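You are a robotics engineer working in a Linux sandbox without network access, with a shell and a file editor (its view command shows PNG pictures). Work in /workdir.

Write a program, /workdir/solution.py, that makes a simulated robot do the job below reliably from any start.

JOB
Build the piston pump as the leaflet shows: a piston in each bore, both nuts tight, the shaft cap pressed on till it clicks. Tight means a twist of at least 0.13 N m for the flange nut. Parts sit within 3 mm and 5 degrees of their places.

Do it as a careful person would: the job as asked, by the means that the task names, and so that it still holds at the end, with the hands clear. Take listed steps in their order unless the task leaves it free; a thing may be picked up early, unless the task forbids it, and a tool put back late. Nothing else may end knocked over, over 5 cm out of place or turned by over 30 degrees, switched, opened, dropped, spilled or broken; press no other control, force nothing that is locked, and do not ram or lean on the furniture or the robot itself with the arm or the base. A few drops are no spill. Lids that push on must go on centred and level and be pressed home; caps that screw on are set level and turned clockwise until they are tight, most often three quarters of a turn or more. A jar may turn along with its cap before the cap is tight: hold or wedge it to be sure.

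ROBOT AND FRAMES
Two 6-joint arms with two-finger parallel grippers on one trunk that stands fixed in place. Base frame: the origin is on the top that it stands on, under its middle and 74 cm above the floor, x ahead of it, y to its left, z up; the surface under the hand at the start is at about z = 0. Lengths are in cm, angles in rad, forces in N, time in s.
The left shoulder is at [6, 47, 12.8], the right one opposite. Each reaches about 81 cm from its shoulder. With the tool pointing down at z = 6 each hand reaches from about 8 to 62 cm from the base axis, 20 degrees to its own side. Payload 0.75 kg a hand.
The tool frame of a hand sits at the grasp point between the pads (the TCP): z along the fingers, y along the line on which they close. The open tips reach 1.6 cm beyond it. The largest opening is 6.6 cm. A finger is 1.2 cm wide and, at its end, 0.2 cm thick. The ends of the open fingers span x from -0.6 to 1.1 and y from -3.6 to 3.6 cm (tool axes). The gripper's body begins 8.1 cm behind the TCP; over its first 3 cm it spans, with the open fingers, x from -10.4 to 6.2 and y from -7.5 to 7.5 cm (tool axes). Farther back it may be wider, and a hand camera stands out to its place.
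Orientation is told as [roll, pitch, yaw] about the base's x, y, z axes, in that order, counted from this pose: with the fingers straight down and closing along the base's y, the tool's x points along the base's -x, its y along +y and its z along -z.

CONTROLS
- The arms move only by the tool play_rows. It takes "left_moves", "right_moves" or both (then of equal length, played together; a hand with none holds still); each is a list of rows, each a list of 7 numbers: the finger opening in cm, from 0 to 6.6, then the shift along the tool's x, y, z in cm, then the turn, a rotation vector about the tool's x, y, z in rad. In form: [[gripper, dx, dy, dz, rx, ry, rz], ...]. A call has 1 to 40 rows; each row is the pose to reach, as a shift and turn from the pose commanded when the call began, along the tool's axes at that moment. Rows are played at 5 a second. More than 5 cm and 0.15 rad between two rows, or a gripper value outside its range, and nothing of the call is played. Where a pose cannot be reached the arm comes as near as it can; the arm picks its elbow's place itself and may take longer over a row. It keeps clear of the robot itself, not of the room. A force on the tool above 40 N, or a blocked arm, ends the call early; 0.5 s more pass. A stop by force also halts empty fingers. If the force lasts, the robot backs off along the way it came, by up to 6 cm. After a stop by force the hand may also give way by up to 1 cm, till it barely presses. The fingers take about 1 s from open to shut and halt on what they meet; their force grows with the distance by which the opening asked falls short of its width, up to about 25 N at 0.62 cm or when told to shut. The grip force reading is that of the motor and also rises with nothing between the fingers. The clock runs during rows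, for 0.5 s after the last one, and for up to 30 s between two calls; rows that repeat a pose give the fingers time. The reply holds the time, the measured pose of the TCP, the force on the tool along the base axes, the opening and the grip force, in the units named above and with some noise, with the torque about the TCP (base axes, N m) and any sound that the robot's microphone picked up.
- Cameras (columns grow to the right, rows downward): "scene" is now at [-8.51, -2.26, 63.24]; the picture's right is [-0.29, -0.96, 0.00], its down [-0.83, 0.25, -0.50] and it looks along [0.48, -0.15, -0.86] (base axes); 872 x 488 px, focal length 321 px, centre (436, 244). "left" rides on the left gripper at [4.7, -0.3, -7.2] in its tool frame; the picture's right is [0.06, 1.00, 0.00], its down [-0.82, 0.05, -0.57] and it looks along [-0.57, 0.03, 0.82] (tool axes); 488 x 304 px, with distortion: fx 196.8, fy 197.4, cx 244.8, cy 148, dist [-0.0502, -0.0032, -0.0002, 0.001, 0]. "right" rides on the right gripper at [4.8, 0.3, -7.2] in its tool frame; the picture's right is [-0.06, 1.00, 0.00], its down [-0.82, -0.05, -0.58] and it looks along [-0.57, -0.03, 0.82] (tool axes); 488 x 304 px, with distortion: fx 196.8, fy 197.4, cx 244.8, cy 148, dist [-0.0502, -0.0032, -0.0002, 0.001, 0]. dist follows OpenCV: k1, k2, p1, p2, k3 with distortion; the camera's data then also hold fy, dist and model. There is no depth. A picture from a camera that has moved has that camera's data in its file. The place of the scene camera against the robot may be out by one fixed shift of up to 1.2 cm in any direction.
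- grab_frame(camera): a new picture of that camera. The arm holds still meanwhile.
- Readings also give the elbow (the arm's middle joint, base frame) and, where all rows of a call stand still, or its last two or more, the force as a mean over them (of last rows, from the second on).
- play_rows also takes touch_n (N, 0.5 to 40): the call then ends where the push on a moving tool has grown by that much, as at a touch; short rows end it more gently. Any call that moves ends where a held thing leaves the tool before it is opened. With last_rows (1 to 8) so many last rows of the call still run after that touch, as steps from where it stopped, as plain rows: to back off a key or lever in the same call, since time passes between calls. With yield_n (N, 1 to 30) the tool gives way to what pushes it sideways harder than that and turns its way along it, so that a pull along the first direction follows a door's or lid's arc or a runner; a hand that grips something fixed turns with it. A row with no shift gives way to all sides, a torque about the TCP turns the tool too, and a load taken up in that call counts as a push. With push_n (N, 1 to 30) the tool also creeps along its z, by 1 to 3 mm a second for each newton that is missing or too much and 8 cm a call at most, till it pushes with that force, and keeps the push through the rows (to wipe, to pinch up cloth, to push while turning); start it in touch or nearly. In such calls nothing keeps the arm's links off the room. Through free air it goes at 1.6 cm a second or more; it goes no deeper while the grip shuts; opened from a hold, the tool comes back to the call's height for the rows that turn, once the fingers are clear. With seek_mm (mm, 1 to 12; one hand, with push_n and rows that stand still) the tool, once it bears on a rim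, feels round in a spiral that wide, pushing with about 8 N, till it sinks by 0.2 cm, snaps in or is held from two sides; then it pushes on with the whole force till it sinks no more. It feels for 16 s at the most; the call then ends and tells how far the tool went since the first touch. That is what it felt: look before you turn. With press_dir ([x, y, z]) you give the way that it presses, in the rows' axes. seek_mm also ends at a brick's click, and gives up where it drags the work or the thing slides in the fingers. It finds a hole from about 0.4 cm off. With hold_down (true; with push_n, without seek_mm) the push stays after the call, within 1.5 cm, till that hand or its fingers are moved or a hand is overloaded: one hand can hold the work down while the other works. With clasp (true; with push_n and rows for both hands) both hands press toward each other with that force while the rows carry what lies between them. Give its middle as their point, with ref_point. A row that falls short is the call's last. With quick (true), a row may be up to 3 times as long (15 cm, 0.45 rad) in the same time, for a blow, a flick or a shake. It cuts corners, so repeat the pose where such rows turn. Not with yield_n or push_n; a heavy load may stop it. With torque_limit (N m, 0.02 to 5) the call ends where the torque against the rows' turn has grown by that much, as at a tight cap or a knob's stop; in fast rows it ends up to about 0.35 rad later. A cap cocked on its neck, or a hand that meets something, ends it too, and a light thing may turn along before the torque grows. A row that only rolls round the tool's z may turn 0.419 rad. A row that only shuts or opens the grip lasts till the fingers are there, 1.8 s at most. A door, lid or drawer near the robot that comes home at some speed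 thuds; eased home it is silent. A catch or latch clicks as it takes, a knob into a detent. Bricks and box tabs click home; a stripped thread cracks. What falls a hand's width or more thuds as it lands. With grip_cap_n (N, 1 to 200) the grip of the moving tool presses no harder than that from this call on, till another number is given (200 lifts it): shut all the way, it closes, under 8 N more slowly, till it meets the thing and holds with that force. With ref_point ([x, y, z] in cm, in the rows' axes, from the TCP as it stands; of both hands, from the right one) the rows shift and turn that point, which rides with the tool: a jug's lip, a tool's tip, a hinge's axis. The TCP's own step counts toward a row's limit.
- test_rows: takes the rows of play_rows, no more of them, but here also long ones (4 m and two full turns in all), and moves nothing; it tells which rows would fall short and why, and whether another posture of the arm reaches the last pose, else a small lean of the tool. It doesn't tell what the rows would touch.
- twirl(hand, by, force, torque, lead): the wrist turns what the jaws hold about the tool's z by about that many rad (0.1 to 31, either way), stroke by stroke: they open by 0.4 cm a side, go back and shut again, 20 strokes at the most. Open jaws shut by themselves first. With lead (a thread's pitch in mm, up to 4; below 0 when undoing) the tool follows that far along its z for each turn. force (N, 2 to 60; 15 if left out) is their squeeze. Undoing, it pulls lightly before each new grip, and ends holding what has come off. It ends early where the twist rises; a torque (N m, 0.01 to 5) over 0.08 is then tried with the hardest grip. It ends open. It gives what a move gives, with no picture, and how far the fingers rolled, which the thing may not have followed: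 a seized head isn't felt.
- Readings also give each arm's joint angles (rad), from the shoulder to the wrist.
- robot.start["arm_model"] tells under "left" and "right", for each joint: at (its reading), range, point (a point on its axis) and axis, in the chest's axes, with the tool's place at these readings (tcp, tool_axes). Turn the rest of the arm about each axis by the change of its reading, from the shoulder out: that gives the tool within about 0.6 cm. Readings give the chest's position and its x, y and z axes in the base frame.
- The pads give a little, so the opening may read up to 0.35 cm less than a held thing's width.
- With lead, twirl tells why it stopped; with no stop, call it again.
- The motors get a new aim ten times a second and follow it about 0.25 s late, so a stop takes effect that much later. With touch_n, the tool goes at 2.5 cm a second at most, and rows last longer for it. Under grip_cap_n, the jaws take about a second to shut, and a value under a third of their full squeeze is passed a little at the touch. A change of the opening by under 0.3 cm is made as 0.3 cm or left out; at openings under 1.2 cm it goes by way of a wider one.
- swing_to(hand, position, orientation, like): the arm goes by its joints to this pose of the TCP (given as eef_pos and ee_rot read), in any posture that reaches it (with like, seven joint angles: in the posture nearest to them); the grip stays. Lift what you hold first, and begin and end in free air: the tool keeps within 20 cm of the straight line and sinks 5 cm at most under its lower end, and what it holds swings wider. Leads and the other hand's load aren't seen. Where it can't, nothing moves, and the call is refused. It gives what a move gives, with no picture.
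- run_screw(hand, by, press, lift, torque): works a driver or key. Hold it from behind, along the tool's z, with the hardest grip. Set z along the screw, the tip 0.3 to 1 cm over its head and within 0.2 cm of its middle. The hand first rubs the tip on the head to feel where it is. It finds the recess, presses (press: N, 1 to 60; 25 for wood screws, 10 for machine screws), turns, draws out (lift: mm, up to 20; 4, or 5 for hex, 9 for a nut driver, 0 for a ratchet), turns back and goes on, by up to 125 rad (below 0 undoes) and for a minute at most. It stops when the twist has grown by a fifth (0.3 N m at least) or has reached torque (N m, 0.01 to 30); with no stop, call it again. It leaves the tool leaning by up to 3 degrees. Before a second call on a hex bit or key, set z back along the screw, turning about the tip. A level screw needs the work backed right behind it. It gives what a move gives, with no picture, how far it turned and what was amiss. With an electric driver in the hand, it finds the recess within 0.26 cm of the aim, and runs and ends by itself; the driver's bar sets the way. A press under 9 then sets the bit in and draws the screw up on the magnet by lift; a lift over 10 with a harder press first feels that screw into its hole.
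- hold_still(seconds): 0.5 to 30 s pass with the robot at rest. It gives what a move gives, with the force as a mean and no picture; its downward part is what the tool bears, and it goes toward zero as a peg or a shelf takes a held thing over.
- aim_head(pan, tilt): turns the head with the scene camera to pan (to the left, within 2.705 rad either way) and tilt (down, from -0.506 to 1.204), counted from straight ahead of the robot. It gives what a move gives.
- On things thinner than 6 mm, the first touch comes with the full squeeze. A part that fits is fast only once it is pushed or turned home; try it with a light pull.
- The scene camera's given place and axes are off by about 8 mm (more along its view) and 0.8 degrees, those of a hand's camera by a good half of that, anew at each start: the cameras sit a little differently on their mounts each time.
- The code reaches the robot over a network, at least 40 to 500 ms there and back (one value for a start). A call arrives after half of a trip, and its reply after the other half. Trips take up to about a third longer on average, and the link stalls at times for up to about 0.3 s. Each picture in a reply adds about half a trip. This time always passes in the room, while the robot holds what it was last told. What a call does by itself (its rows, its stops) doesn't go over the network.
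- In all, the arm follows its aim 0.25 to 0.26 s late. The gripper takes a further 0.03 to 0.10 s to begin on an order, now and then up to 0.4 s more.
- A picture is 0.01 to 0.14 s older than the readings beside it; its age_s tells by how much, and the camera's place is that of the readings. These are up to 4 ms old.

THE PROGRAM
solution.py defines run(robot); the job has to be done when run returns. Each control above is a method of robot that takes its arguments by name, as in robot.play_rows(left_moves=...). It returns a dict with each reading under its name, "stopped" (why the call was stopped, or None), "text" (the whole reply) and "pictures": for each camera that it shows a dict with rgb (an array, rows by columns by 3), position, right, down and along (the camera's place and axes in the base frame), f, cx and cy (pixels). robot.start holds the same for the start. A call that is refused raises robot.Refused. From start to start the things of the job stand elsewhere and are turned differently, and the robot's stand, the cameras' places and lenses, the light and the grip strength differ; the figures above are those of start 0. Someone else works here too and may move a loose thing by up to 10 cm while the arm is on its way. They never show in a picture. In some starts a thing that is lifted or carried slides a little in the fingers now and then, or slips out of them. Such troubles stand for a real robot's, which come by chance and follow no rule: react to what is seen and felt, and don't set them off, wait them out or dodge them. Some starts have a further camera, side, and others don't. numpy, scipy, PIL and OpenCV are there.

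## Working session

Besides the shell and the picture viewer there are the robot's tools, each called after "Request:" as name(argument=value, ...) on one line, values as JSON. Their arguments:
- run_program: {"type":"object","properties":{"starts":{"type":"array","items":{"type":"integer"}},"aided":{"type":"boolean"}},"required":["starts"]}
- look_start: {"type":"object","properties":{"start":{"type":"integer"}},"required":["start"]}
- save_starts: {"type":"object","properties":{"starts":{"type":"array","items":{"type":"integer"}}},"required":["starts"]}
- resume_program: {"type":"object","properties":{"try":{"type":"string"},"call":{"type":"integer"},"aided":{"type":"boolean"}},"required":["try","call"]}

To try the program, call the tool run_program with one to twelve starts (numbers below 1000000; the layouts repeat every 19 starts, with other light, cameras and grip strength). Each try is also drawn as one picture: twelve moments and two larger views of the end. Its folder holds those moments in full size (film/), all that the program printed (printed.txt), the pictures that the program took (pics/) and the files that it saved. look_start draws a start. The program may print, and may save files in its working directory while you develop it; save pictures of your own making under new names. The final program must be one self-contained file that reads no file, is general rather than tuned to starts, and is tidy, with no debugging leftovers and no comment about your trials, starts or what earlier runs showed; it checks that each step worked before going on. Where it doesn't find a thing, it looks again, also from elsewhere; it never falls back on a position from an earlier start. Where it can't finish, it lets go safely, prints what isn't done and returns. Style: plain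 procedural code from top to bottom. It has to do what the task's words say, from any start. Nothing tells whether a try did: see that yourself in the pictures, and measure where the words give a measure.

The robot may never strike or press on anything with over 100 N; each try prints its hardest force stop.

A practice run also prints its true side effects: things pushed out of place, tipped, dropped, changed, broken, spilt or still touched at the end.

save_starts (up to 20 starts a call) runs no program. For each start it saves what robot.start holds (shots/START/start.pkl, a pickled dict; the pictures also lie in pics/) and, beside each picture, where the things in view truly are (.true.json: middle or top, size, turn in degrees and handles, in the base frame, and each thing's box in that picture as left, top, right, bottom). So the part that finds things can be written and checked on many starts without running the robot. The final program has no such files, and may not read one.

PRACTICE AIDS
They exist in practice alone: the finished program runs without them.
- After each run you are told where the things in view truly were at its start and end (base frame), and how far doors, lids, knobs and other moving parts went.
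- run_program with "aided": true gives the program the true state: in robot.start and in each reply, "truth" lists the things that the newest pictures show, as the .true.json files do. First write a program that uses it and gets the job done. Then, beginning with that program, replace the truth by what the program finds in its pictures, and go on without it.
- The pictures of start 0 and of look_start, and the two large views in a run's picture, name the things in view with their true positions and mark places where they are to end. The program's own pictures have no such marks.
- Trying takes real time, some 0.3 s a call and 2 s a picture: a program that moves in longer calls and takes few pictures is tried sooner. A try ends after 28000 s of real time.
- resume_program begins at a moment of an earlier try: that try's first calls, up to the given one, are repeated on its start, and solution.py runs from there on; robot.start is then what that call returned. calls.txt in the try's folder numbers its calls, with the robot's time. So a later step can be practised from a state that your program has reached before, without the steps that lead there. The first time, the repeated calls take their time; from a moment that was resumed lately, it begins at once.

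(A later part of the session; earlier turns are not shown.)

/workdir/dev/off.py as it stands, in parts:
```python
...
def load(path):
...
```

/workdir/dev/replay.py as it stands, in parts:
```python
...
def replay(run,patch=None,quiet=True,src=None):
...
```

View /workdir/start0/pics/000_scene.png

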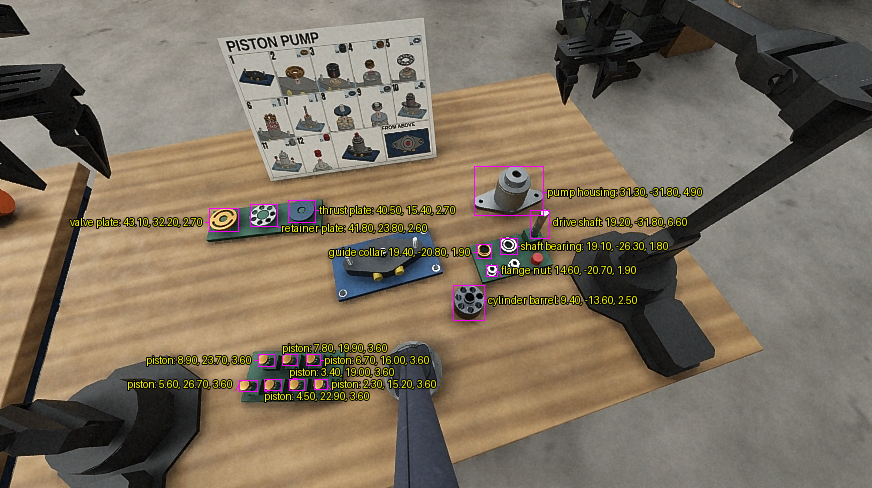

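```bash
cd /workdir/dev; cat mc.py; python3 mc.py /tmp/m.png 2 1 0 0 1080 672 ../runs/011_start0/o178.jpg ../runs/011_start0/o187.jpg; cat ../runs/008*/calls.txt | tail -5; ls ../runs/008*/film
```

```text
# mc.py out cols scale x0 y0 x1 y1 files : montage of crops
import sys,cv2,numpy as np
o,c,s=sys.argv[1],int(sys.argv[2]),float(sys.argv[3]); x0,y0,x1,y1=map(int,sys.argv[4:8]); I=[]
for f in sys.argv[8:]:
    im=cv2.resize(cv2.imread(f)[y0:y1,x0:x1],None,fx=s,fy=s,interpolation=cv2.INTER_CUBIC); cv2.putText(im,f[-22:-4],(4,16),0,0.55,(0,255,255),1); I.append(im)
I+=[0*I[0]]*(-len(I)%c); cv2.imwrite(o,np.vstack([np.hstack(I[k:k+c]) for k in range(0,len(I),c)]))
162 234.4 s play_rows
163 234.8 s grab_frame
164 236.7 s play_rows
165 238.6 s play_rows
166 238.9 s grab_frame
00_0s.png
01_22s.png
02_41s.png
03_59s.png
04_78s.png
05_94s.png
06_105s.png
07_127s.png
08_152s.png
09_179s.png
10_212s.png
11_239s.png
```

View /tmp/m.png

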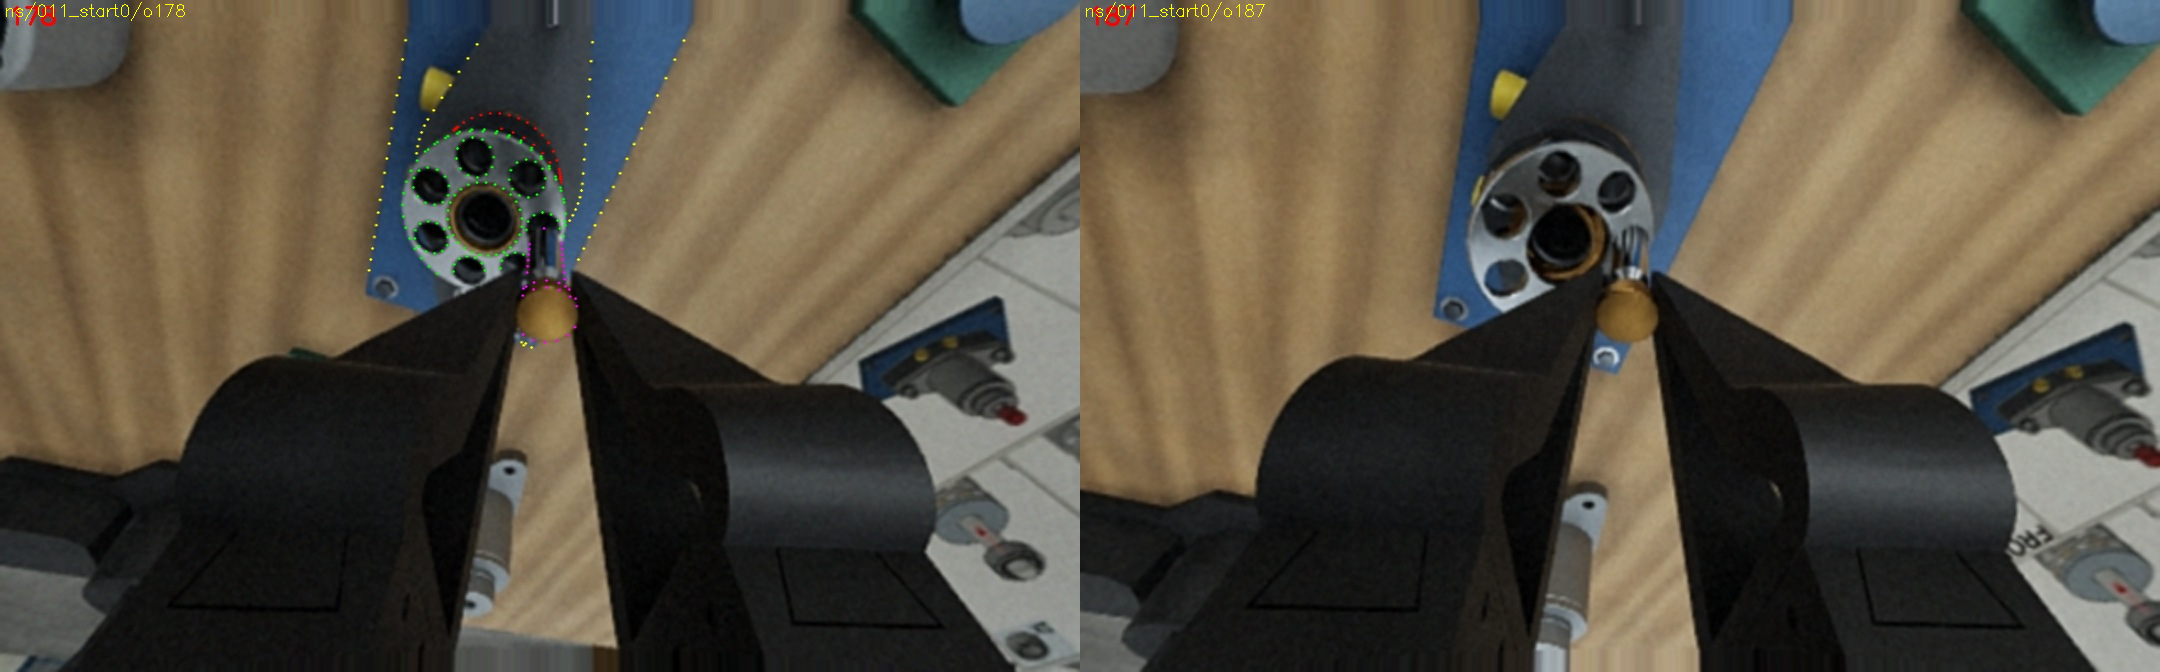

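```bash
cd /workdir; cat runs/014*/printed.txt; cat runs/013*/printed.txt | head -60; cat runs/012*/printed.txt | head -80
```

```text
w 0.03 joint 4
[[-26.8 -25.7 -26.1 -25.3 -25.6 -25.4 -25.  -24.8 -23.5 -25.  -23.8 -24.2 -23.  -23.9 -23.8 -24.5 -23.4 -22.3 -21.5]
 [ -6.   -5.6  -3.9 -10.3  -9.1  -9.7 -10.6 -10.3 -11.6  -5.9  -6.7  -5.4  -6.4  -4.4  -4.   -3.5 -11.1 -12.4 -13.5]
 [ -1.2  -1.1  -1.1  -2.2  -1.2  -1.2  -0.3  -0.3   0.8  -0.2   1.9   1.9   1.9   0.   -1.   -0.1  -0.8  -1.   -2.1]
 [ -4.2  -1.6  -0.9   6.5   5.7   6.1   8.6   4.1   3.1  -3.9  -0.5  -3.3  -3.6   1.4   2.8  -1.1   9.6   5.8   9. ]]
w 0.03 joint 2
[[-22.9 -23.5 -23.3 -23.2 -23.6 -23.3 -21.7 -21.7 -23.3 -22.  -21.5 -23.  -21.2 -23.  -21.8 -21.  -23.4 -22.5 -21.5]
 [ -9.   -9.   -6.2  -4.4  -4.   -2.8  -2.9  -5.2  -6.6  -9.7  -7.2  -6.  -11.2  -8.2  -5.   -8.   -1.7  -1.5  -1.8]
 [ -2.1  -2.1  -0.   -0.2  -1.2   1.7  -0.2  -2.3   1.8   1.7   1.9   1.8  -1.1   2.    2.1   1.1   0.2   1.    2. ]
 [ -0.    6.6   3.7  -4.3  -1.3   2.1   0.8   3.    2.8  -0.3  -2.2  -5.   -0.5  -1.7  -4.1  -0.9   1.3   2.    2.4]]
w 0.03 joint 3
[[-23.1 -21.3 -20.5 -21.  -21.3 -21.  -20.7 -21.1 -21.2 -21.2 -21.2 -20.9 -22.  -21.1 -21.  -21.9 -21.2 -21.3 -21.2]
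 [  0.6  -4.8 -13.  -11.4  -8.3  -8.4  -5.2  -4.8  -2.8  -4.1  -4.6  -6.7  -5.   -4.9  -4.3  -4.   -6.   -5.9  -7.6]
 [ -2.1  -1.2  -3.1  -1.    0.9   2.9   4.   -2.    1.   -1.    1.    1.   -0.9  -2.1   1.    0.1  -2.   -4.2  -0.9]
 [ -4.5   0.1   7.5   5.6   1.7   1.5  -1.8   1.1   1.2   0.5  -1.   -0.2   0.1  -2.1   0.2   1.    2.2   2.1   2. ]]
w 0 joint 4
[[-21.9 -21.  -21.6 -21.  -21.5 -20.2 -20.3 -20.1 -20.5 -18.9 -19.3 -19.4 -20.  -20.2 -18.8 -19.8 -19.9 -19.2 -20.9]
 [ -6.   -7.5  -6.9  -8.4  -7.7 -10.1 -10.1 -10.4  -9.3 -12.1 -10.7  -9.5  -7.5  -6.2  -7.7  -5.3  -4.1  -5.5  -3.3]
 [  0.    0.    0.   -0.1  -0.1  -0.1  -2.1  -2.1  -2.1  -1.1  -1.1  -1.   -1.   -1.   -0.9  -0.9  -0.9  -1.8  -0.8]
 [ -1.9   1.7   3.7  -0.4   1.3   6.5   7.6   5.7   1.    2.2  -0.8  -2.9  -6.3  -7.4  -5.3  -8.7  -6.8   1.9   1.3]]
w 0 joint 2
[[-20.9 -20.1 -21.  -20.1 -20.1 -20.5 -19.5 -19.9 -21.1 -20.2 -19.  -19.8 -21.6 -21.6 -20.8 -21.2 -19.9 -22.  -21.2]
 [ -3.6  -2.1   1.1  -7.3  -4.6  -3.   -3.3  -6.6  -7.   -6.5 -11.2 -11.8  -9.8  -3.2  -7.   -6.6  -5.3   0.2   0.9]
 [ -0.8   1.2   1.1  -0.   -0.   -0.    1.9   1.9  -0.2  -0.1  -0.1  -0.1  -0.1  -0.    0.    0.1   0.2   0.3   0.2]
 [  1.7   0.4  -0.9   2.6   2.9   4.7   5.9   4.6   1.2  -1.2   1.4  -0.2  -3.5  -8.1  -5.1  -6.   -1.7   1.    2.5]]
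w 0 joint 3
[[-22.1 -19.2 -20.5 -20.5 -20.5 -20.3 -20.2 -20.3 -20.  -20.  -19.9 -19.7 -19.5 -19.5 -19.1 -20.9 -20.9 -20.4 -19.9]
 [  1.7  -7.4  -5.8  -5.9  -5.5  -5.9  -5.4  -4.8  -5.4  -5.4  -5.7  -5.9  -6.6  -6.6  -7.6  -4.8  -4.8  -5.9  -7.1]
 [  2.2   2.2   4.2   5.2   7.2   9.1  11.2   9.2   5.2   3.2   1.2  -0.9  -2.8  -4.8   0.2  -1.9   0.1   2.1   2.1]
 [  0.5   5.8   3.6   3.6   3.3   3.4   2.8   2.4   2.7   2.7   2.8   2.8   3.4   3.3   3.7   0.8   0.8   1.4   2.2]]
[[ -3.    -46.403 -17.089  -3.     -3.051  -4.   ]
 [  0.    -26.855  -6.944   0.      2.06    0.   ]
 [  3.     -7.307   3.202   3.      7.172   4.   ]]
plain 0 err mrad [ 0.9  0.5  0.1  0.9  0.9 -0.2  0.5  0.7  1.3  1.3  0.2  0.9] rms mm 0.42 other [0.6 0.3 0.2 0.3 0.5 0.3 0.4 0.4 0.3 0.2 0.4 0.1]
plain 1 err mrad [-2.4 -1.6  0.6 -4.2  3.2 -1.9 -2.   0.3 -5.7 -4.5  4.1  0.8] rms mm 1.58 other [0.3 0.1 0.4 0.5 0.8 0.5 0.2 0.5 0.2 0.3 0.2 0.2]
plain 2 err mrad [ 0.8 -0.4 -8.   0.3 -6.1 -3.8  1.5 -9.9 -0.2  0.7 -7.4 -7.5] rms mm 1.88 other [0.4 0.2 1.4 0.  1.  0.2 0.2 1.4 0.1 0.1 1.1 0.3]
plain 3 err mrad [-0.2 -0.4 -1.4  3.7  4.1  1.4 -1.9  3.9 -1.8 -4.6 -1.3  0.9] rms mm 0.52 other [3.2 1.  1.4 0.9 0.3 0.1 0.4 0.3 0.8 0.4 2.6 0.7]
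plain 4 err mrad [ 6.2  5.3 -1.8  6.5 -3.1  0.8  3.  -3.9  7.6  7.9 -5.9 -4.8] rms mm 1.04 other [0.2 0.6 4.3 0.2 0.9 0.2 0.4 0.  0.3 0.2 0.2 1. ]
dither 0 err mrad [ 0.7  0.4  1.1  1.5  0.7  0.2  0.3  0.3 -0.   1.1  1.4 -0.6] rms mm 0.43 other [0.1 0.6 0.7 0.6 0.5 1.2 1.  0.5 0.5 0.9 0.7 1.7]
dither 1 err mrad [-1.4 -0.9  0.6 -1.4  1.7  1.5 -2.6 -0.7 -1.8 -7.6 -0.  -5.3] rms mm 1.53 other [0.7 0.3 0.8 0.4 0.5 0.6 0.4 0.1 0.2 0.4 1.2 0.1]
dither 2 err mrad [ -0.8  -3.5  -2.1  -4.  -10.1  -3.1  -3.2  -8.5  -4.1  -1.4  -2.8  -2.8] rms mm 1.55 other [0.6 0.1 0.2 1.2 1.3 0.5 0.5 0.5 0.9 0.7 0.4 0.4]
dither 3 err mrad [-0.6  0.2  0.8  3.7  3.1  0.1 -1.2 -1.7 -1.5  1.4  0.   0.2] rms mm 0.32 other [2.1 0.5 0.5 0.6 0.4 0.3 0.9 0.6 0.6 2.5 2.9 2.2]
dither 4 err mrad [-2.3 -0.7  0.8 -4.3 -0.3 -2.1  0.6 -0.8 -5.  -2.2 -3.1 -4.5] rms mm 0.55 other [0.7 0.1 0.2 0.9 1.1 1.6 0.5 1.5 2.1 1.5 0.6 1.2]
  travel 167 miss [ 0.023  0.07   0.045  0.003 -0.001  0.006] lead [ -2 -23   2  -2   1  -1] [-0.6, -5.3, 0.2]
  look 168
    fit piston rack  0.65/0.77 [ 0.092  0.054  0.071  0.001 -0.002  0.   ]
    fit piston 1     0.70/0.84 [ 0.013 -0.024 -0.028 -0.004  0.     0.   ]
    step 169 [ 0.051 -0.035 -1.823] -> [-0.085  0.035  0.024 -0.001 -0.001 -0.002] dq [  6  41  37   0 -75  -4]
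  look 170
    fit left fingers 0.80/1.00 [-0.001 -0.001  0.001 -0.    -0.    -0.   ]
    fit piston rack  0.68/0.74 [ 0.    -0.004  0.005 -0.001  0.    -0.   ]
    fit piston 1     0.68/0.82 [ 0.008  0.018 -0.034  0.002  0.     0.   ]
    step 171 [-0.06  -0.024 -1.591] -> [ 0.017 -0.032  0.011 -0.001  0.001 -0.003] dq [ -5  36  33   1 -70  -6]
  grip 172 0 -> width 1.43 force 25.3 dq [ 1  2  0  0 -3  8] [0.1, 0.0, 12.0]
  look 174
    fit piston 1     0.59/0.98 [ 0.066  0.084  0.029  0.023 -0.008  0.   ]
  travel 175 miss [-0.021 -0.055 -0.144 -0.002  0.001 -0.   ] lead [ 3 -9 -9 -3 -2 -4] [-4.6, 9.2, -3.9]
[ 1.062 -0.118  2.169  0.796  0.281 -0.953]
  travel 176 miss [ 0.032  0.139  0.1    0.002 -0.004 -0.004] lead [  8   3   0 -12 -13  14] [0.6, 0.5, 3.1]
    step 177 [-0.056 -0.011 -0.124] -> [-0.021 -0.046 -0.135 -0.003  0.    -0.002] dq [ 0 -1  0  0  1 -1]
    step: none [-0.021 -0.046 -0.135 -0.003  0.    -0.002]
  look 178
    fit piston 1     0.72/0.93 [ 0.012 -0.027  0.019 -0.006 -0.005  0.   ]
    fit base         0.74/0.67 [ 0.008 -0.072 -0.025 -0.003 -0.     0.   ]
    fit retainer     0.88/0.96 [-0.008  0.003  0.025  0.001  0.     0.   ]
held [ 0.029  0.019  6.666  0.001 -0.004  0.002]
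== checkpoint a6.5 call 178 t 263.4 cpu 1
  look 179
    fit base         0.71/0.11 [-0.121  0.067 -0.003  0.     0.003 -0.003]
    fit barrel       0.81/0.31 [-0.036 -0.083  0.034  0.002 -0.    -0.   ]
    fit retainer     0.69/1.00 [-0.015 -0.013  0.038 -0.003 -0.006 -0.001]
    fit piston 1     0.58/0.51 [-0.015 -0.007  0.054  0.001 -0.001 -0.   ]
held [ 0.014  0.045  6.728 -0.    -0.005  0.001]
    step 180 [-0.065 -0.025 -1.329] -> [ 0.049  0.052 -0.143 -0.014 -0.007 -0.   ] dq [ 0 23  0 -5 -3  0]
    step 181 [ 0.049  0.052 -0.143] -> [ 0.039  0.052 -0.093 -0.014 -0.007 -0.   ] dq [ 0  0  1  0 -2  0]
    step 182 [ 0.039  0.052 -0.093] -> [-0.077  0.063 -0.071 -0.016 -0.004 -0.   ] dq [ 0  3 -4  4  2  0]
    step 183 [-0.077  0.063 -0.071] -> [-0.016  0.033 -0.053 -0.016 -0.006 -0.   ] dq [ 0 -1  3 -2 -1  0]
  look 184
    fit piston 1     0.62/0.93 [ 0.012  0.003 -0.017 -0.002  0.001 -0.   ]
    fit base         0.76/0.66 [ 0.    -0.024 -0.004 -0.001 -0.     0.   ]
    fit retainer     0.86/0.95 [ 0.006  0.001  0.004  0.     0.    -0.   ]
held [-0.048  0.015  5.376  0.015  0.013  0.   ]
== checkpoint a5.4 call 184 t 269.7 cpu 2
  look 185
    fit base         0.76/0.13 [ 0.018  0.006 -0.016 -0.    -0.001 -0.   ]
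    fit barrel       0.75/0.33 [-0.006 -0.019  0.009  0.001  0.001  0.   ]
    fit retainer     0.68/1.00 [-0.009 -0.003 -0.003 -0.001 -0.001  0.   ]
    fit piston 1     0.67/0.49 [-0.028  0.008  0.032  0.001  0.     0.   ]
held [-0.074  0.022  5.411  0.015  0.013  0.   ]
    step 186 [ 0.024 -0.015 -0.611] -> [ 0.052 -0.127  0.062 -0.03  -0.014  0.   ] dq [ 0 10  5  0 -1  1]
    step 187 [ 0.052 -0.127  0.062] -> [-0.05   0.14   0.084 -0.02  -0.01  -0.001] dq [  0   1  -2   0 -10  -1]
    step 188 [-0.05   0.14   0.084] -> [-0.02   0.079  0.091 -0.022 -0.012  0.   ] dq [ 0  0  0 -1  2  1]
    step 189 [-0.02   0.079  0.091] -> [-0.01   0.069  0.091 -0.022 -0.012 -0.   ] dq [ 0 -1  1  0  0  0]
    step 190 [-0.01   0.069  0.091] -> [-0.011  0.049  0.09  -0.024 -0.012  0.   ] dq [ 0  1 -2  1  3  0]
    step: none [-0.011  0.049  0.09  -0.024 -0.012  0.   ]
  look 191
    fit piston 1     0.62/0.93 [ 0.002  0.024 -0.017  0.005  0.001  0.001]
    fit base         0.76/0.66 [-0.032  0.012  0.014 -0.     0.001  0.001]
    fit retainer     0.85/0.93 [-0.001 -0.005  0.004  0.    -0.     0.   ]
held [-0.022 -0.007  4.652  0.026  0.019  0.001]
== checkpoint a4.8 call 191 t 276.5 cpu 2
  look 192
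    fit base         0.75/0.13 [-0.011  0.016  0.025  0.     0.001  0.001]
    fit barrel       0.72/0.35 [-0.005  0.004  0.015 -0.     0.001  0.001]
    fit retainer     0.68/0.95 [-0.006 -0.007 -0.004 -0.    -0.     0.   ]
    fit piston 1     0.54/0.50 [ 0.004  0.005 -0.026 -0.    -0.     0.   ]
held [-0.017 -0.005  4.626  0.025  0.018  0.   ]
  travel 193 miss [ 0.033  0.013  0.142  0.001 -0.001 -0.003] lead [  6 -19 -20 -11   6  14] [0.1, -0.2, -4.6]
  look 194
  travel 195 miss [ 0.051  0.089 -0.025 -0.004  0.002  0.005] lead [  2   2 -22  -2   5   0] [0.7, -7.4, -4.5]
  look 196
```

```bash
cd /workdir/dev; cat lib.py replay.py; python3 - <<'E'
import pickle
L=pickle.load(open('/workdir/runs/014_start0/log.pkl','rb'))
print(L[5][1]); print(L[5][2]['text']); print({k:v for k,v in L[5][2].items() if k not in('text','pictures')})
E
```

```text
import glob,pickle,types,sys,time,json
exec(compile(''.join(open(f).read() for f in sorted(glob.glob('/workdir/dev/src/*.py'))),'src','exec'))
np.set_printoptions(precision=3,suppress=True,linewidth=220)
def overlay(view,names,S=3,col=((255,0,255),(0,255,255),(0,255,0),(0,0,255),(255,255,0))):
    im=cv2.resize(np.clip(view['image'],0,255).astype(np.uint8),None,fx=S,fy=S,interpolation=cv2.INTER_CUBIC)[...,::-1].copy()
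    for k,n in enumerate(names):
        e,_=visible_edges(view,n)
        for u in project(view,moved(inv(pose_of(view['camera']))@pose_of(n),e[:,:3])): cv2.circle(im,tuple(np.round(((u+.5)*S-.5)*16).astype(int).tolist()),int(5*S+2),col[k%len(col)],-1,cv2.LINE_AA,4)
    return im
def sheet(ims,cols,f):
    ims=ims+[0*ims[0]]*(-len(ims)%cols); cv2.imwrite(f,np.vstack([np.hstack(ims[k:k+cols]) for k in range(0,len(ims),cols)]))
def reset(start):
    ARMS.clear(); BODIES.clear(); STATE.clear(); begin(types.SimpleNamespace(start=start))
import sys,pickle,glob,types,os,io,contextlib
class Refused(Exception): pass
class End(BaseException): pass
def replay(run,patch=None,quiet=True,src=None):
    d=glob.glob(f'/workdir/runs/{run}*')[0]; L=pickle.load(open(d+'/log.pkl','rb')); it=iter(L[1:])
    robot=types.SimpleNamespace(start=L[0][2],Refused=Refused)
    def mk(n):
        def f(**kw):
            try: m,k,r=next(it)
            except StopIteration: raise End()
            if m!=n: print('DIVERGED',m,n); raise End()
            if isinstance(r,str): raise Refused(r)
            return r
        return f
    for n in('play_rows','test_rows','grab_frame','twirl','swing_to','hold_still','aim_head'): setattr(robot,n,mk(n))
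    g={}; exec(compile(open(src or d+'/solution.py').read(),'sol','exec'),g)
    if patch: patch(g)
    os.makedirs('/tmp/rp',exist_ok=True); os.chdir('/tmp/rp')
    with contextlib.redirect_stdout(io.StringIO()) if quiet else contextlib.nullcontext():
        try: g['main'](g['_wrap'](robot))
        except End: pass
    return g
{'left_moves': [[6.6, 0.03999317510059974, -0.000737436126520663, -3.9999986665151255e-05, 6.686396679976835e-05, 0.0019989570338965054, 0.029999989999699307], [6.6, 0.03999317510059974, -0.000737436126520663, -3.9999986665151255e-05, 6.874164156273277e-06, 0.0020000631888237082, -0.029999989999699297], [6.6, 0.03999317510059974, -0.000737436126520663, -3.9999986665151255e-05, 3.687183090718387e-05, 0.001999660088136376, 9.815801531008534e-18]]}
t: 247.7
left_eef_pos: [22.82, -1.41, 15.76]
left_ee_rot: [0.031, -0.023, -1.265]
left_force: [0.4, -0.2, -0.6]
left_wrist_torque: [-0.03, -0.04, -0.01]
left_width: 6.6
left_grasp_force: 0.2
left_joint angles: [1.248, 0.552, 0.0, 1.004, -0.031, 1.564, -0.017]
left_elbow: [12.59, 27.3, 35.21]
right_eef_pos: [31.15, -46.05, 36.47]
right_ee_rot: [0.019, -0.023, 0.035]
right_force: [1.5, 0.7, 0.6]
right_wrist_torque: [-0.01, -0.02, 0.0]
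right_width: 3.97
right_grasp_force: 0.1
right_joint angles: [0.021, -0.269, 0.0, 1.388, 0.023, 2.002, -0.005]
right_elbow: [3.79, -46.99, 43.3]
left joints allow a turn about the tool's z of: [2.967, -2.967]
chest position: [0.0, -0.0, 12.8]
chest axes: [[1.0, 0.0, 0.0], [0.0, 1.0, 0.0], [0.0, 0.0, 1.0]]
head pan, tilt: [-0.293, 1.044]
{'stopped': None, 't': 247.7, 'left_eef_pos': [22.82, -1.41, 15.76], 'left_ee_rot': [0.031, -0.023, -1.265], 'left_force': [0.4, -0.2, -0.6], 'left_wrist_torque': [-0.03, -0.04, -0.01], 'left_width': 6.6, 'left_grasp_force': 0.2, 'left_joint angles': [1.248, 0.552, 0.0, 1.004, -0.031, 1.564, -0.017], 'left_elbow': [12.59, 27.3, 35.21], 'right_eef_pos': [31.15, -46.05, 36.47], 'right_ee_rot': [0.019, -0.023, 0.035], 'right_force': [1.5, 0.7, 0.6], 'right_wrist_torque': [-0.01, -0.02, 0.0], 'right_width': 3.97, 'right_grasp_force': 0.1, 'right_joint angles': [0.021, -0.269, 0.0, 1.388, 0.023, 2.002, -0.005], 'right_elbow': [3.79, -46.99, 43.3], "left joints allow a turn about the tool's z of": [2.967, -2.967], 'chest position': [0.0, -0.0, 12.8], 'chest axes': [[1.0, 0.0, 0.0], [0.0, 1.0, 0.0], [0.0, 0.0, 1.0]], 'head pan, tilt': [-0.293, 1.044]}
```

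```bash
cd /workdir/dev; cat r1.py r4.py; cat > r5.py <<'E'
import sys; from replay import *
import numpy as np
np.set_printoptions(precision=2,suppress=True,linewidth=220)
R=[]
def patch(g):
    sd=g['send']
    def f(h,c,**k):
        r=sd(h,c,**k); a=g['ARMS'][h]; T,o,ax=g['links'](h,a['q'])
        J=np.c_[np.cross(ax,T[:3,3]-o)/100,ax]; tau=J@np.r_[r[h+'_force'],r[h+'_wrist_torque']]
        R.append((a['command'].copy(),a['q'].copy(),tau,np.array(r[h+'_joint angles'])[[0,1,3,4,5,6]])); return r
    g['send']=f
g=replay(sys.argv[1],patch)
c0=R[2][0]
for c,q,t,j in R[2:]: print(((c-c0)*1e3).round(0)[1:5],'q',((q-c0)*1e3).round(1)[1:5],'lead',((c-q)*1e3).round(1)[1:5],'tau',t[1:5])
E
python3 r5.py 014
```

```text
from replay import *
import numpy as np
R=[]
def patch(g):
    sd=g['send']
    def s(hand,commands,**k):
        a=g['ARMS'][hand]; q0,c0=a['q'].copy(),a['command'].copy(); r=sd(hand,commands,**k); R.append((len(g['_LOG'])-1+g.get('_OFFSET',[0])[0],hand,a['held'],q0,c0,np.array(commands),a['q'].copy(),r[hand+'_force'])); return r
    g['send']=s; g['_flush']=lambda:None
for run in sys.argv[1:]: replay(run,patch)
pickle.dump(R,open('/tmp/R.pkl','wb'))
for n,h,held,q0,c0,C,q,f in R:
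    if h=='left' and n>28: print(n,(held or '-')[:6].ljust(6),'%2d'%len(C),' | '.join('%5.0f %5.0f %5.1f'%((C[-1]-c0)[j]*1e3,(q-q0)[j]*1e3,(C[-1]-q)[j]*1e3) for j in range(6)))
from replay import *
import numpy as np
R=[]
def patch(g):
    sd=g['send']
    def s(hand,commands,**k):
        a=g['ARMS'][hand]; q0,c0=a['q'].copy(),a['command'].copy(); r=sd(hand,commands,**k); R.append((q0,c0,np.array(commands),a['q'].copy(),r)); return r
    g['send']=s; g['_flush']=lambda:None
replay('013',patch); Q=R[3][3]
for k,(q0,c0,C,q,r) in enumerate(R):
    if 27<k<66: print(k,' | '.join('%5.1f %5.1f'%((C[-1]-Q)[j]*1e3,(q-Q)[j]*1e3) for j in range(6)),r['left_joint angles'] if 'left_joint angles' in r else r['left_joint_angles'],r['left_force'])
[0. 0. 0. 0.] q [26.8  6.   1.2  4.2] lead [-26.8  -6.   -1.2  -4.2] tau [ 1.889  2.336 -0.022  1.071]
[0. 0. 0. 2.] q [25.7  5.6  1.1  3.6] lead [-25.7  -5.6  -1.1  -1.6] tau [ 1.004  1.386 -0.042  0.685]
[0. 0. 0. 4.] q [26.1  3.9  1.1  4.9] lead [-26.1  -3.9  -1.1  -0.9] tau [ 0.276  0.08   0.088 -0.102]
[0. 0. 0. 6.] q [25.3 10.3  2.2 -0.5] lead [-25.3 -10.3  -2.2   6.5] tau [ 0.406 -0.043  0.034 -0.348]
[0. 0. 0. 8.] q [25.6  9.1  1.2  2.3] lead [-25.6  -9.1  -1.2   5.7] tau [-0.212 -1.36  -0.122 -1.141]
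[ 0.  0.  0. 10.] q [25.4  9.7  1.2  3.9] lead [-25.4  -9.7  -1.2   6.1] tau [-1.045 -1.648  0.008 -0.944]
[ 0.  0.  0. 12.] q [25.  10.6  0.3  3.4] lead [-25.  -10.6  -0.3   8.6] tau [ 0.03  -1.073  0.057 -1.001]
[ 0.  0.  0. 10.] q [24.8 10.3  0.3  5.9] lead [-24.8 -10.3  -0.3   4.1] tau [ 0.647  0.713 -0.047  0.239]
[0. 0. 0. 8.] q [23.5 11.6 -0.8  4.9] lead [-23.5 -11.6   0.8   3.1] tau [0.986 1.25  0.07  0.571]
[0. 0. 0. 6.] q [25.   5.9  0.2  9.9] lead [-25.   -5.9  -0.2  -3.9] tau [ 1.442  2.365 -0.078  1.35 ]
[0. 0. 0. 4.] q [23.8  6.7 -1.9  4.5] lead [-23.8  -6.7   1.9  -0.5] tau [0.654 0.612 0.057 0.228]
[0. 0. 0. 2.] q [24.2  5.4 -1.9  5.3] lead [-24.2  -5.4   1.9  -3.3] tau [0.531 0.509 0.033 0.213]
[0. 0. 0. 0.] q [23.   6.4 -1.9  3.6] lead [-23.   -6.4   1.9  -3.6] tau [1.495 2.272 0.091 1.257]
[ 0.  0.  0. -2.] q [23.9  4.4 -0.  -3.4] lead [-23.9  -4.4   0.    1.4] tau [-1.154 -1.876 -0.029 -1.067]
[ 0.  0.  0. -4.] q [23.8  4.   1.  -6.8] lead [-23.8  -4.   -1.    2.8] tau [ 0.019  0.263 -0.068  0.152]
[ 0.  0.  0. -6.] q [24.5  3.5  0.1 -4.9] lead [-24.5  -3.5  -0.1  -1.1] tau [-0.032 -0.04   0.061 -0.009]
[ 0.  0.  0. -4.] q [ 23.4  11.1   0.8 -13.6] lead [-23.4 -11.1  -0.8   9.6] tau [-0.817 -2.141  0.04  -1.48 ]
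[ 0.  0.  0. -2.] q [22.3 12.4  1.  -7.8] lead [-22.3 -12.4  -1.    5.8] tau [-0.059 -0.152  0.086 -0.123]
[0. 0. 0. 0.] q [21.5 13.5  2.1 -9. ] lead [-21.5 -13.5  -2.1   9. ] tau [ 0.395  0.152  0.09  -0.09 ]
[0. 0. 0. 0.] q [22.9  9.   2.1  0. ] lead [-22.9  -9.   -2.1  -0. ] tau [ 0.507  0.449 -0.062  0.182]
[0. 3. 0. 0.] q [23.5 12.   2.1 -6.6] lead [-23.5  -9.   -2.1   6.6] tau [-1.064 -2.042  0.193 -1.254]
[0. 6. 0. 0.] q [23.3 12.2  0.  -3.7] lead [-23.3  -6.2  -0.    3.7] tau [-0.53  -1.764 -0.268 -1.308]
[0. 9. 0. 0.] q [23.2 13.4  0.2  4.3] lead [-23.2  -4.4  -0.2  -4.3] tau [ 0.101 -0.234 -0.069 -0.209]
[ 0. 12.  0.  0.] q [23.6 16.   1.2  1.3] lead [-23.6  -4.   -1.2  -1.3] tau [-0.312 -0.273  0.121 -0.094]
[ 0. 15.  0.  0.] q [23.3 17.8 -1.7 -2.1] lead [-23.3  -2.8   1.7   2.1] tau [-0.362 -1.244 -0.059 -0.949]
[ 0. 18.  0.  0.] q [21.7 20.9  0.2 -0.8] lead [-21.7  -2.9  -0.2   0.8] tau [ 0.076  0.25  -0.043  0.132]
[ 0. 15.  0.  0.] q [21.7 20.2  2.3 -3. ] lead [-21.7  -5.2  -2.3   3. ] tau [-0.516 -0.987 -0.108 -0.661]
[ 0. 12.  0.  0.] q [23.3 18.6 -1.8 -2.8] lead [-23.3  -6.6   1.8   2.8] tau [-0.201 -0.455  0.048 -0.218]
[0. 9. 0. 0.] q [22.  18.7 -1.7  0.3] lead [-22.   -9.7   1.7  -0.3] tau [ 1.421  2.    -0.071  1.02 ]
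[0. 6. 0. 0.] q [21.5 13.2 -1.9  2.2] lead [-21.5  -7.2   1.9  -2.2] tau [1.8   2.757 0.008 1.527]
[0. 3. 0. 0.] q [23.   9.  -1.8  5. ] lead [-23.   -6.    1.8  -5. ] tau [ 1.282  2.021 -0.005  1.148]
[0. 0. 0. 0.] q [21.2 11.2  1.1  0.5] lead [-21.2 -11.2  -1.1  -0.5] tau [1.24  1.932 0.089 1.087]
[ 0. -3.  0.  0.] q [23.   5.2 -2.   1.7] lead [-23.   -8.2   2.   -1.7] tau [0.668 1.178 0.04  0.689]
[ 0. -6.  0.  0.] q [21.8 -1.  -2.1  4.1] lead [-21.8  -5.    2.1  -4.1] tau [ 1.085  2.468 -0.052  1.666]
[ 0. -9.  0.  0.] q [21.  -1.  -1.1  0.9] lead [-21.   -8.    1.1  -0.9] tau [0.618 1.327 0.073 0.942]
[ 0. -6.  0.  0.] q [23.4 -4.3 -0.2 -1.3] lead [-23.4  -1.7   0.2   1.3] tau [-0.182 -0.661 -0.344 -0.563]
[ 0. -3.  0.  0.] q [22.5 -1.5 -1.  -2. ] lead [-22.5  -1.5   1.    2. ] tau [-0.971 -1.786 -0.026 -1.08 ]
[0. 0. 0. 0.] q [21.5  1.8 -2.  -2.4] lead [-21.5  -1.8   2.    2.4] tau [-0.689 -1.656  0.016 -1.216]
[0. 0. 0. 0.] q [23.1 -0.6  2.1  4.5] lead [-23.1   0.6  -2.1  -4.5] tau [-0.219 -0.687 -0.023 -0.438]
[0. 0. 2. 0.] q [21.3  4.8  3.2 -0.1] lead [-21.3  -4.8  -1.2   0.1] tau [ 0.193  0.325 -0.102  0.153]
[0. 0. 4. 0.] q [20.5 13.   7.1 -7.5] lead [-20.5 -13.   -3.1   7.5] tau [ 0.122  0.269 -0.016  0.124]
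[0. 0. 6. 0.] q [21.  11.4  7.  -5.6] lead [-21.  -11.4  -1.    5.6] tau [0.403 0.295 0.001 0.057]
[0. 0. 8. 0.] q [21.3  8.3  7.1 -1.7] lead [-21.3  -8.3   0.9   1.7] tau [ 0.16  -0.296  0.099 -0.304]
[ 0.  0. 10.  0.] q [21.   8.4  7.1 -1.5] lead [-21.   -8.4   2.9   1.5] tau [ 0.761  0.942 -0.129  0.535]
[ 0.  0. 12.  0.] q [20.7  5.2  8.   1.8] lead [-20.7  -5.2   4.   -1.8] tau [-0.07  -0.073  0.019  0.046]
[ 0.  0. 10.  0.] q [21.1  4.8 12.  -1.1] lead [-21.1  -4.8  -2.    1.1] tau [0.272 0.643 0.016 0.39 ]
[0. 0. 8. 0.] q [21.2  2.8  7.  -1.2] lead [-21.2  -2.8   1.    1.2] tau [-0.144 -0.804 -0.062 -0.674]
[0. 0. 6. 0.] q [21.2  4.1  7.  -0.5] lead [-21.2  -4.1  -1.    0.5] tau [-0.704 -1.395 -0.047 -0.856]
[0. 0. 4. 0.] q [21.2  4.6  3.   1. ] lead [-21.2  -4.6   1.   -1. ] tau [ 0.669  1.496 -0.042  0.961]
[0. 0. 2. 0.] q [20.9  6.7  1.   0.2] lead [-20.9  -6.7   1.   -0.2] tau [ 0.415 -0.116 -0.434 -0.306]
[0. 0. 0. 0.] q [22.   5.   0.9 -0.1] lead [-22.   -5.   -0.9   0.1] tau [-0.477 -0.499  0.077 -0.146]
[ 0.  0. -2.  0.] q [21.1  4.9  0.1  2.1] lead [-21.1  -4.9  -2.1  -2.1] tau [ 0.994  1.231 -0.22   0.62 ]
[ 0.  0. -4.  0.] q [21.   4.3 -5.  -0.2] lead [-21.   -4.3   1.    0.2] tau [-0.241  0.035 -0.017  0.131]
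[ 0.  0. -6.  0.] q [21.9  4.  -6.1 -1. ] lead [-21.9  -4.    0.1   1. ] tau [-1.121 -2.168  0.035 -1.343]
[ 0.  0. -4.  0.] q [21.2  6.  -2.  -2.2] lead [-21.2  -6.   -2.    2.2] tau [ 0.286  0.449 -0.038  0.218]
[ 0.  0. -2.  0.] q [21.3  5.9  2.2 -2.1] lead [-21.3  -5.9  -4.2   2.1] tau [ 0.418  0.862 -0.121  0.52 ]
[0. 0. 0. 0.] q [21.2  7.6  0.9 -2. ] lead [-21.2  -7.6  -0.9   2. ] tau [ 0.663  1.126 -0.086  0.606]
[0. 0. 0. 0.] q [21.9  6.  -0.   1.9] lead [-21.9  -6.    0.   -1.9] tau [-0.556 -0.702  0.104 -0.291]
[0. 0. 0. 2.] q [21.   7.5 -0.   0.3] lead [-21.   -7.5   0.    1.7] tau [-0.042 -0.101  0.166 -0.014]
[0. 0. 0. 4.] q [21.6  6.9 -0.   0.3] lead [-21.6  -6.9   0.    3.7] tau [-0.265 -1.107 -0.038 -0.802]
[0. 0. 0. 6.] q [21.   8.4  0.1  6.4] lead [-21.   -8.4  -0.1  -0.4] tau [-0.289 -0.553  0.025 -0.263]
[0. 0. 0. 8.] q [21.5  7.7  0.1  6.7] lead [-21.5  -7.7  -0.1   1.3] tau [-0.142 -0.446 -0.088 -0.247]
[ 0.  0.  0. 10.] q [20.2 10.1  0.1  3.5] lead [-20.2 -10.1  -0.1   6.5] tau [-0.438 -1.191  0.03  -0.793]
[ 0.  0.  0. 12.] q [20.3 10.1  2.1  4.4] lead [-20.3 -10.1  -2.1   7.6] tau [-0.286 -0.274 -0.048 -0.184]
[ 0.  0.  0. 10.] q [20.1 10.4  2.1  4.3] lead [-20.1 -10.4  -2.1   5.7] tau [ 0.03  -0.01  -0.11  -0.101]
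[0. 0. 0. 8.] q [20.5  9.3  2.1  7. ] lead [-20.5  -9.3  -2.1   1. ] tau [-0.219 -0.547  0.069 -0.288]
[0. 0. 0. 6.] q [18.9 12.1  1.1  3.8] lead [-18.9 -12.1  -1.1   2.2] tau [ 0.092 -0.124  0.01  -0.099]
[0. 0. 0. 4.] q [19.3 10.7  1.1  4.8] lead [-19.3 -10.7  -1.1  -0.8] tau [ 0.58   1.236 -0.1    0.807]
[0. 0. 0. 2.] q [19.4  9.5  1.   4.9] lead [-19.4  -9.5  -1.   -2.9] tau [0.923 1.196 0.084 0.641]
[0. 0. 0. 0.] q [20.   7.5  1.   6.3] lead [-20.   -7.5  -1.   -6.3] tau [0.629 1.046 0.047 0.674]
[ 0.  0.  0. -2.] q [20.2  6.2  1.   5.4] lead [-20.2  -6.2  -1.   -7.4] tau [ 0.593  0.866 -0.058  0.547]
[ 0.  0.  0. -4.] q [18.8  7.7  0.9  1.3] lead [-18.8  -7.7  -0.9  -5.3] tau [0.034 0.168 0.248 0.203]
[ 0.  0.  0. -6.] q [19.8  5.3  0.9  2.7] lead [-19.8  -5.3  -0.9  -8.7] tau [ 0.747  1.359 -0.13   0.937]
[ 0.  0.  0. -4.] q [19.9  4.1  0.9  2.8] lead [-19.9  -4.1  -0.9  -6.8] tau [ 1.033  1.578 -0.058  0.978]
[ 0.  0.  0. -2.] q [19.2  5.5  1.8 -3.9] lead [-19.2  -5.5  -1.8   1.9] tau [-0.554 -1.13  -0.087 -0.707]
[0. 0. 0. 0.] q [20.9  3.3  0.8 -1.3] lead [-20.9  -3.3  -0.8   1.3] tau [-1.273 -1.473  0.099 -0.627]
[0. 0. 0. 0.] q [20.9  3.6  0.8 -1.7] lead [-20.9  -3.6  -0.8   1.7] tau [-1.049 -1.082 -0.043 -0.378]
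[0. 3. 0. 0.] q [20.1  5.1 -1.2 -0.4] lead [-20.1  -2.1   1.2   0.4] tau [-0.275 -0.494  0.076 -0.323]
[0. 6. 0. 0.] q [21.   4.9 -1.1  0.9] lead [-21.    1.1   1.1  -0.9] tau [-0.754 -1.503 -0.098 -0.935]
[0. 9. 0. 0.] q [20.1 16.3  0.  -2.6] lead [-20.1  -7.3  -0.    2.6] tau [ 0.828  1.415 -0.128  0.829]
[ 0. 12.  0.  0.] q [20.1 16.6  0.  -2.9] lead [-20.1  -4.6  -0.    2.9] tau [-0.896 -1.771  0.05  -1.099]
[ 0. 15.  0.  0.] q [20.5 18.   0.  -4.7] lead [-20.5  -3.   -0.    4.7] tau [-1.03  -1.928 -0.011 -1.164]
[ 0. 18.  0.  0.] q [19.5 21.3 -1.9 -5.9] lead [-19.5  -3.3   1.9   5.9] tau [-1.014 -1.89  -0.02  -1.18 ]
[ 0. 15.  0.  0.] q [19.9 21.6 -1.9 -4.6] lead [-19.9  -6.6   1.9   4.6] tau [0.657 0.82  0.051 0.314]
[ 0. 12.  0.  0.] q [21.1 19.   0.2 -1.2] lead [-21.1  -7.   -0.2   1.2] tau [ 0.851  1.803 -0.009  1.124]
[0. 9. 0. 0.] q [20.2 15.5  0.1  1.2] lead [-20.2  -6.5  -0.1  -1.2] tau [-0.369 -0.156 -0.06   0.144]
[0. 6. 0. 0.] q [19.  17.2  0.1 -1.4] lead [-19.  -11.2  -0.1   1.4] tau [ 0.907  2.099 -0.01   1.402]
[0. 3. 0. 0.] q [19.8 14.8  0.1  0.2] lead [-19.8 -11.8  -0.1  -0.2] tau [0.883 1.226 0.105 0.698]
[0. 0. 0. 0.] q [21.6  9.8  0.1  3.5] lead [-21.6  -9.8  -0.1  -3.5] tau [1.829 2.401 0.129 1.171]
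[ 0. -3.  0.  0.] q [21.6  0.2  0.   8.1] lead [-21.6  -3.2  -0.   -8.1] tau [ 0.777  1.43  -0.084  0.982]
[ 0. -6.  0.  0.] q [20.8  1.  -0.   5.1] lead [-20.8  -7.    0.   -5.1] tau [0.709 1.221 0.087 0.768]
[ 0. -9.  0.  0.] q [21.2 -2.4 -0.1  6. ] lead [-21.2  -6.6   0.1  -6. ] tau [1.718 2.438 0.001 1.324]
[ 0. -6.  0.  0.] q [19.9 -0.7 -0.2  1.7] lead [-19.9  -5.3   0.2  -1.7] tau [ 0.111  0.211 -0.108  0.214]
[ 0. -3.  0.  0.] q [22.  -3.2 -0.3 -1. ] lead [-22.    0.2   0.3   1. ] tau [-1.329 -1.901  0.149 -0.987]
[0. 0. 0. 0.] q [21.2 -0.9 -0.2 -2.5] lead [-21.2   0.9   0.2   2.5] tau [-1.125 -1.456  0.258 -0.766]
[0. 0. 0. 0.] q [22.1 -1.7 -2.2 -0.5] lead [-22.1   1.7   2.2   0.5] tau [-0.235 -0.781  0.311 -0.625]
[0. 0. 2. 0.] q [19.2  7.4 -0.2 -5.8] lead [-19.2  -7.4   2.2   5.8] tau [-1.231 -1.633 -0.019 -0.789]
[0. 0. 4. 0.] q [20.5  5.8 -0.2 -3.6] lead [-20.5  -5.8   4.2   3.6] tau [-0.418 -0.834 -0.092 -0.492]
[0. 0. 6. 0.] q [20.5  5.9  0.8 -3.6] lead [-20.5  -5.9   5.2   3.6] tau [ 0.27   0.433 -0.055  0.201]
[0. 0. 8. 0.] q [20.5  5.5  0.8 -3.3] lead [-20.5  -5.5   7.2   3.3] tau [ 0.104  0.249 -0.052  0.136]
[ 0.  0. 10.  0.] q [20.3  5.9  0.9 -3.4] lead [-20.3  -5.9   9.1   3.4] tau [0.091 0.258 0.013 0.144]
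[ 0.  0. 12.  0.] q [20.2  5.4  0.8 -2.8] lead [-20.2  -5.4  11.2   2.8] tau [-0.059 -0.087 -0.082 -0.088]
[ 0.  0. 10.  0.] q [20.3  4.8  0.8 -2.4] lead [-20.3  -4.8   9.2   2.4] tau [ 0.157  0.197 -0.05   0.052]
[0. 0. 8. 0.] q [20.   5.4  2.8 -2.7] lead [-20.   -5.4   5.2   2.7] tau [ 0.163 -0.02  -0.073 -0.143]
[0. 0. 6. 0.] q [20.   5.4  2.8 -2.7] lead [-20.   -5.4   3.2   2.7] tau [-0.316 -0.787 -0.025 -0.564]
[0. 0. 4. 0.] q [19.9  5.7  2.8 -2.8] lead [-19.9  -5.7   1.2   2.8] tau [0.692 0.962 0.132 0.469]
[0. 0. 2. 0.] q [19.7  5.9  2.9 -2.8] lead [-19.7  -5.9  -0.9   2.8] tau [ 0.143 -0.334 -0.138 -0.406]
[0. 0. 0. 0.] q [19.5  6.6  2.8 -3.4] lead [-19.5  -6.6  -2.8   3.4] tau [-0.167 -0.357 -0.089 -0.215]
[ 0.  0. -2.  0.] q [19.5  6.6  2.8 -3.3] lead [-19.5  -6.6  -4.8   3.3] tau [-0.371 -0.871  0.075 -0.619]
[ 0.  0. -4.  0.] q [19.1  7.6 -4.2 -3.7] lead [-19.1  -7.6   0.2   3.7] tau [-0.221 -1.065  0.079 -0.822]
[ 0.  0. -6.  0.] q [20.9  4.8 -4.1 -0.8] lead [-20.9  -4.8  -1.9   0.8] tau [-0.098 -0.164  0.103 -0.077]
[ 0.  0. -4.  0.] q [20.9  4.8 -4.1 -0.8] lead [-20.9  -4.8   0.1   0.8] tau [ 0.197 -0.144  0.064 -0.242]
[ 0.  0. -2.  0.] q [20.4  5.9 -4.1 -1.4] lead [-20.4  -5.9   2.1   1.4] tau [-0.811 -1.964  0.091 -1.318]
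[0. 0. 0. 0.] q [19.9  7.1 -2.1 -2.2] lead [-19.9  -7.1   2.1   2.2] tau [ 0.247  0.108  0.161 -0.071]
```

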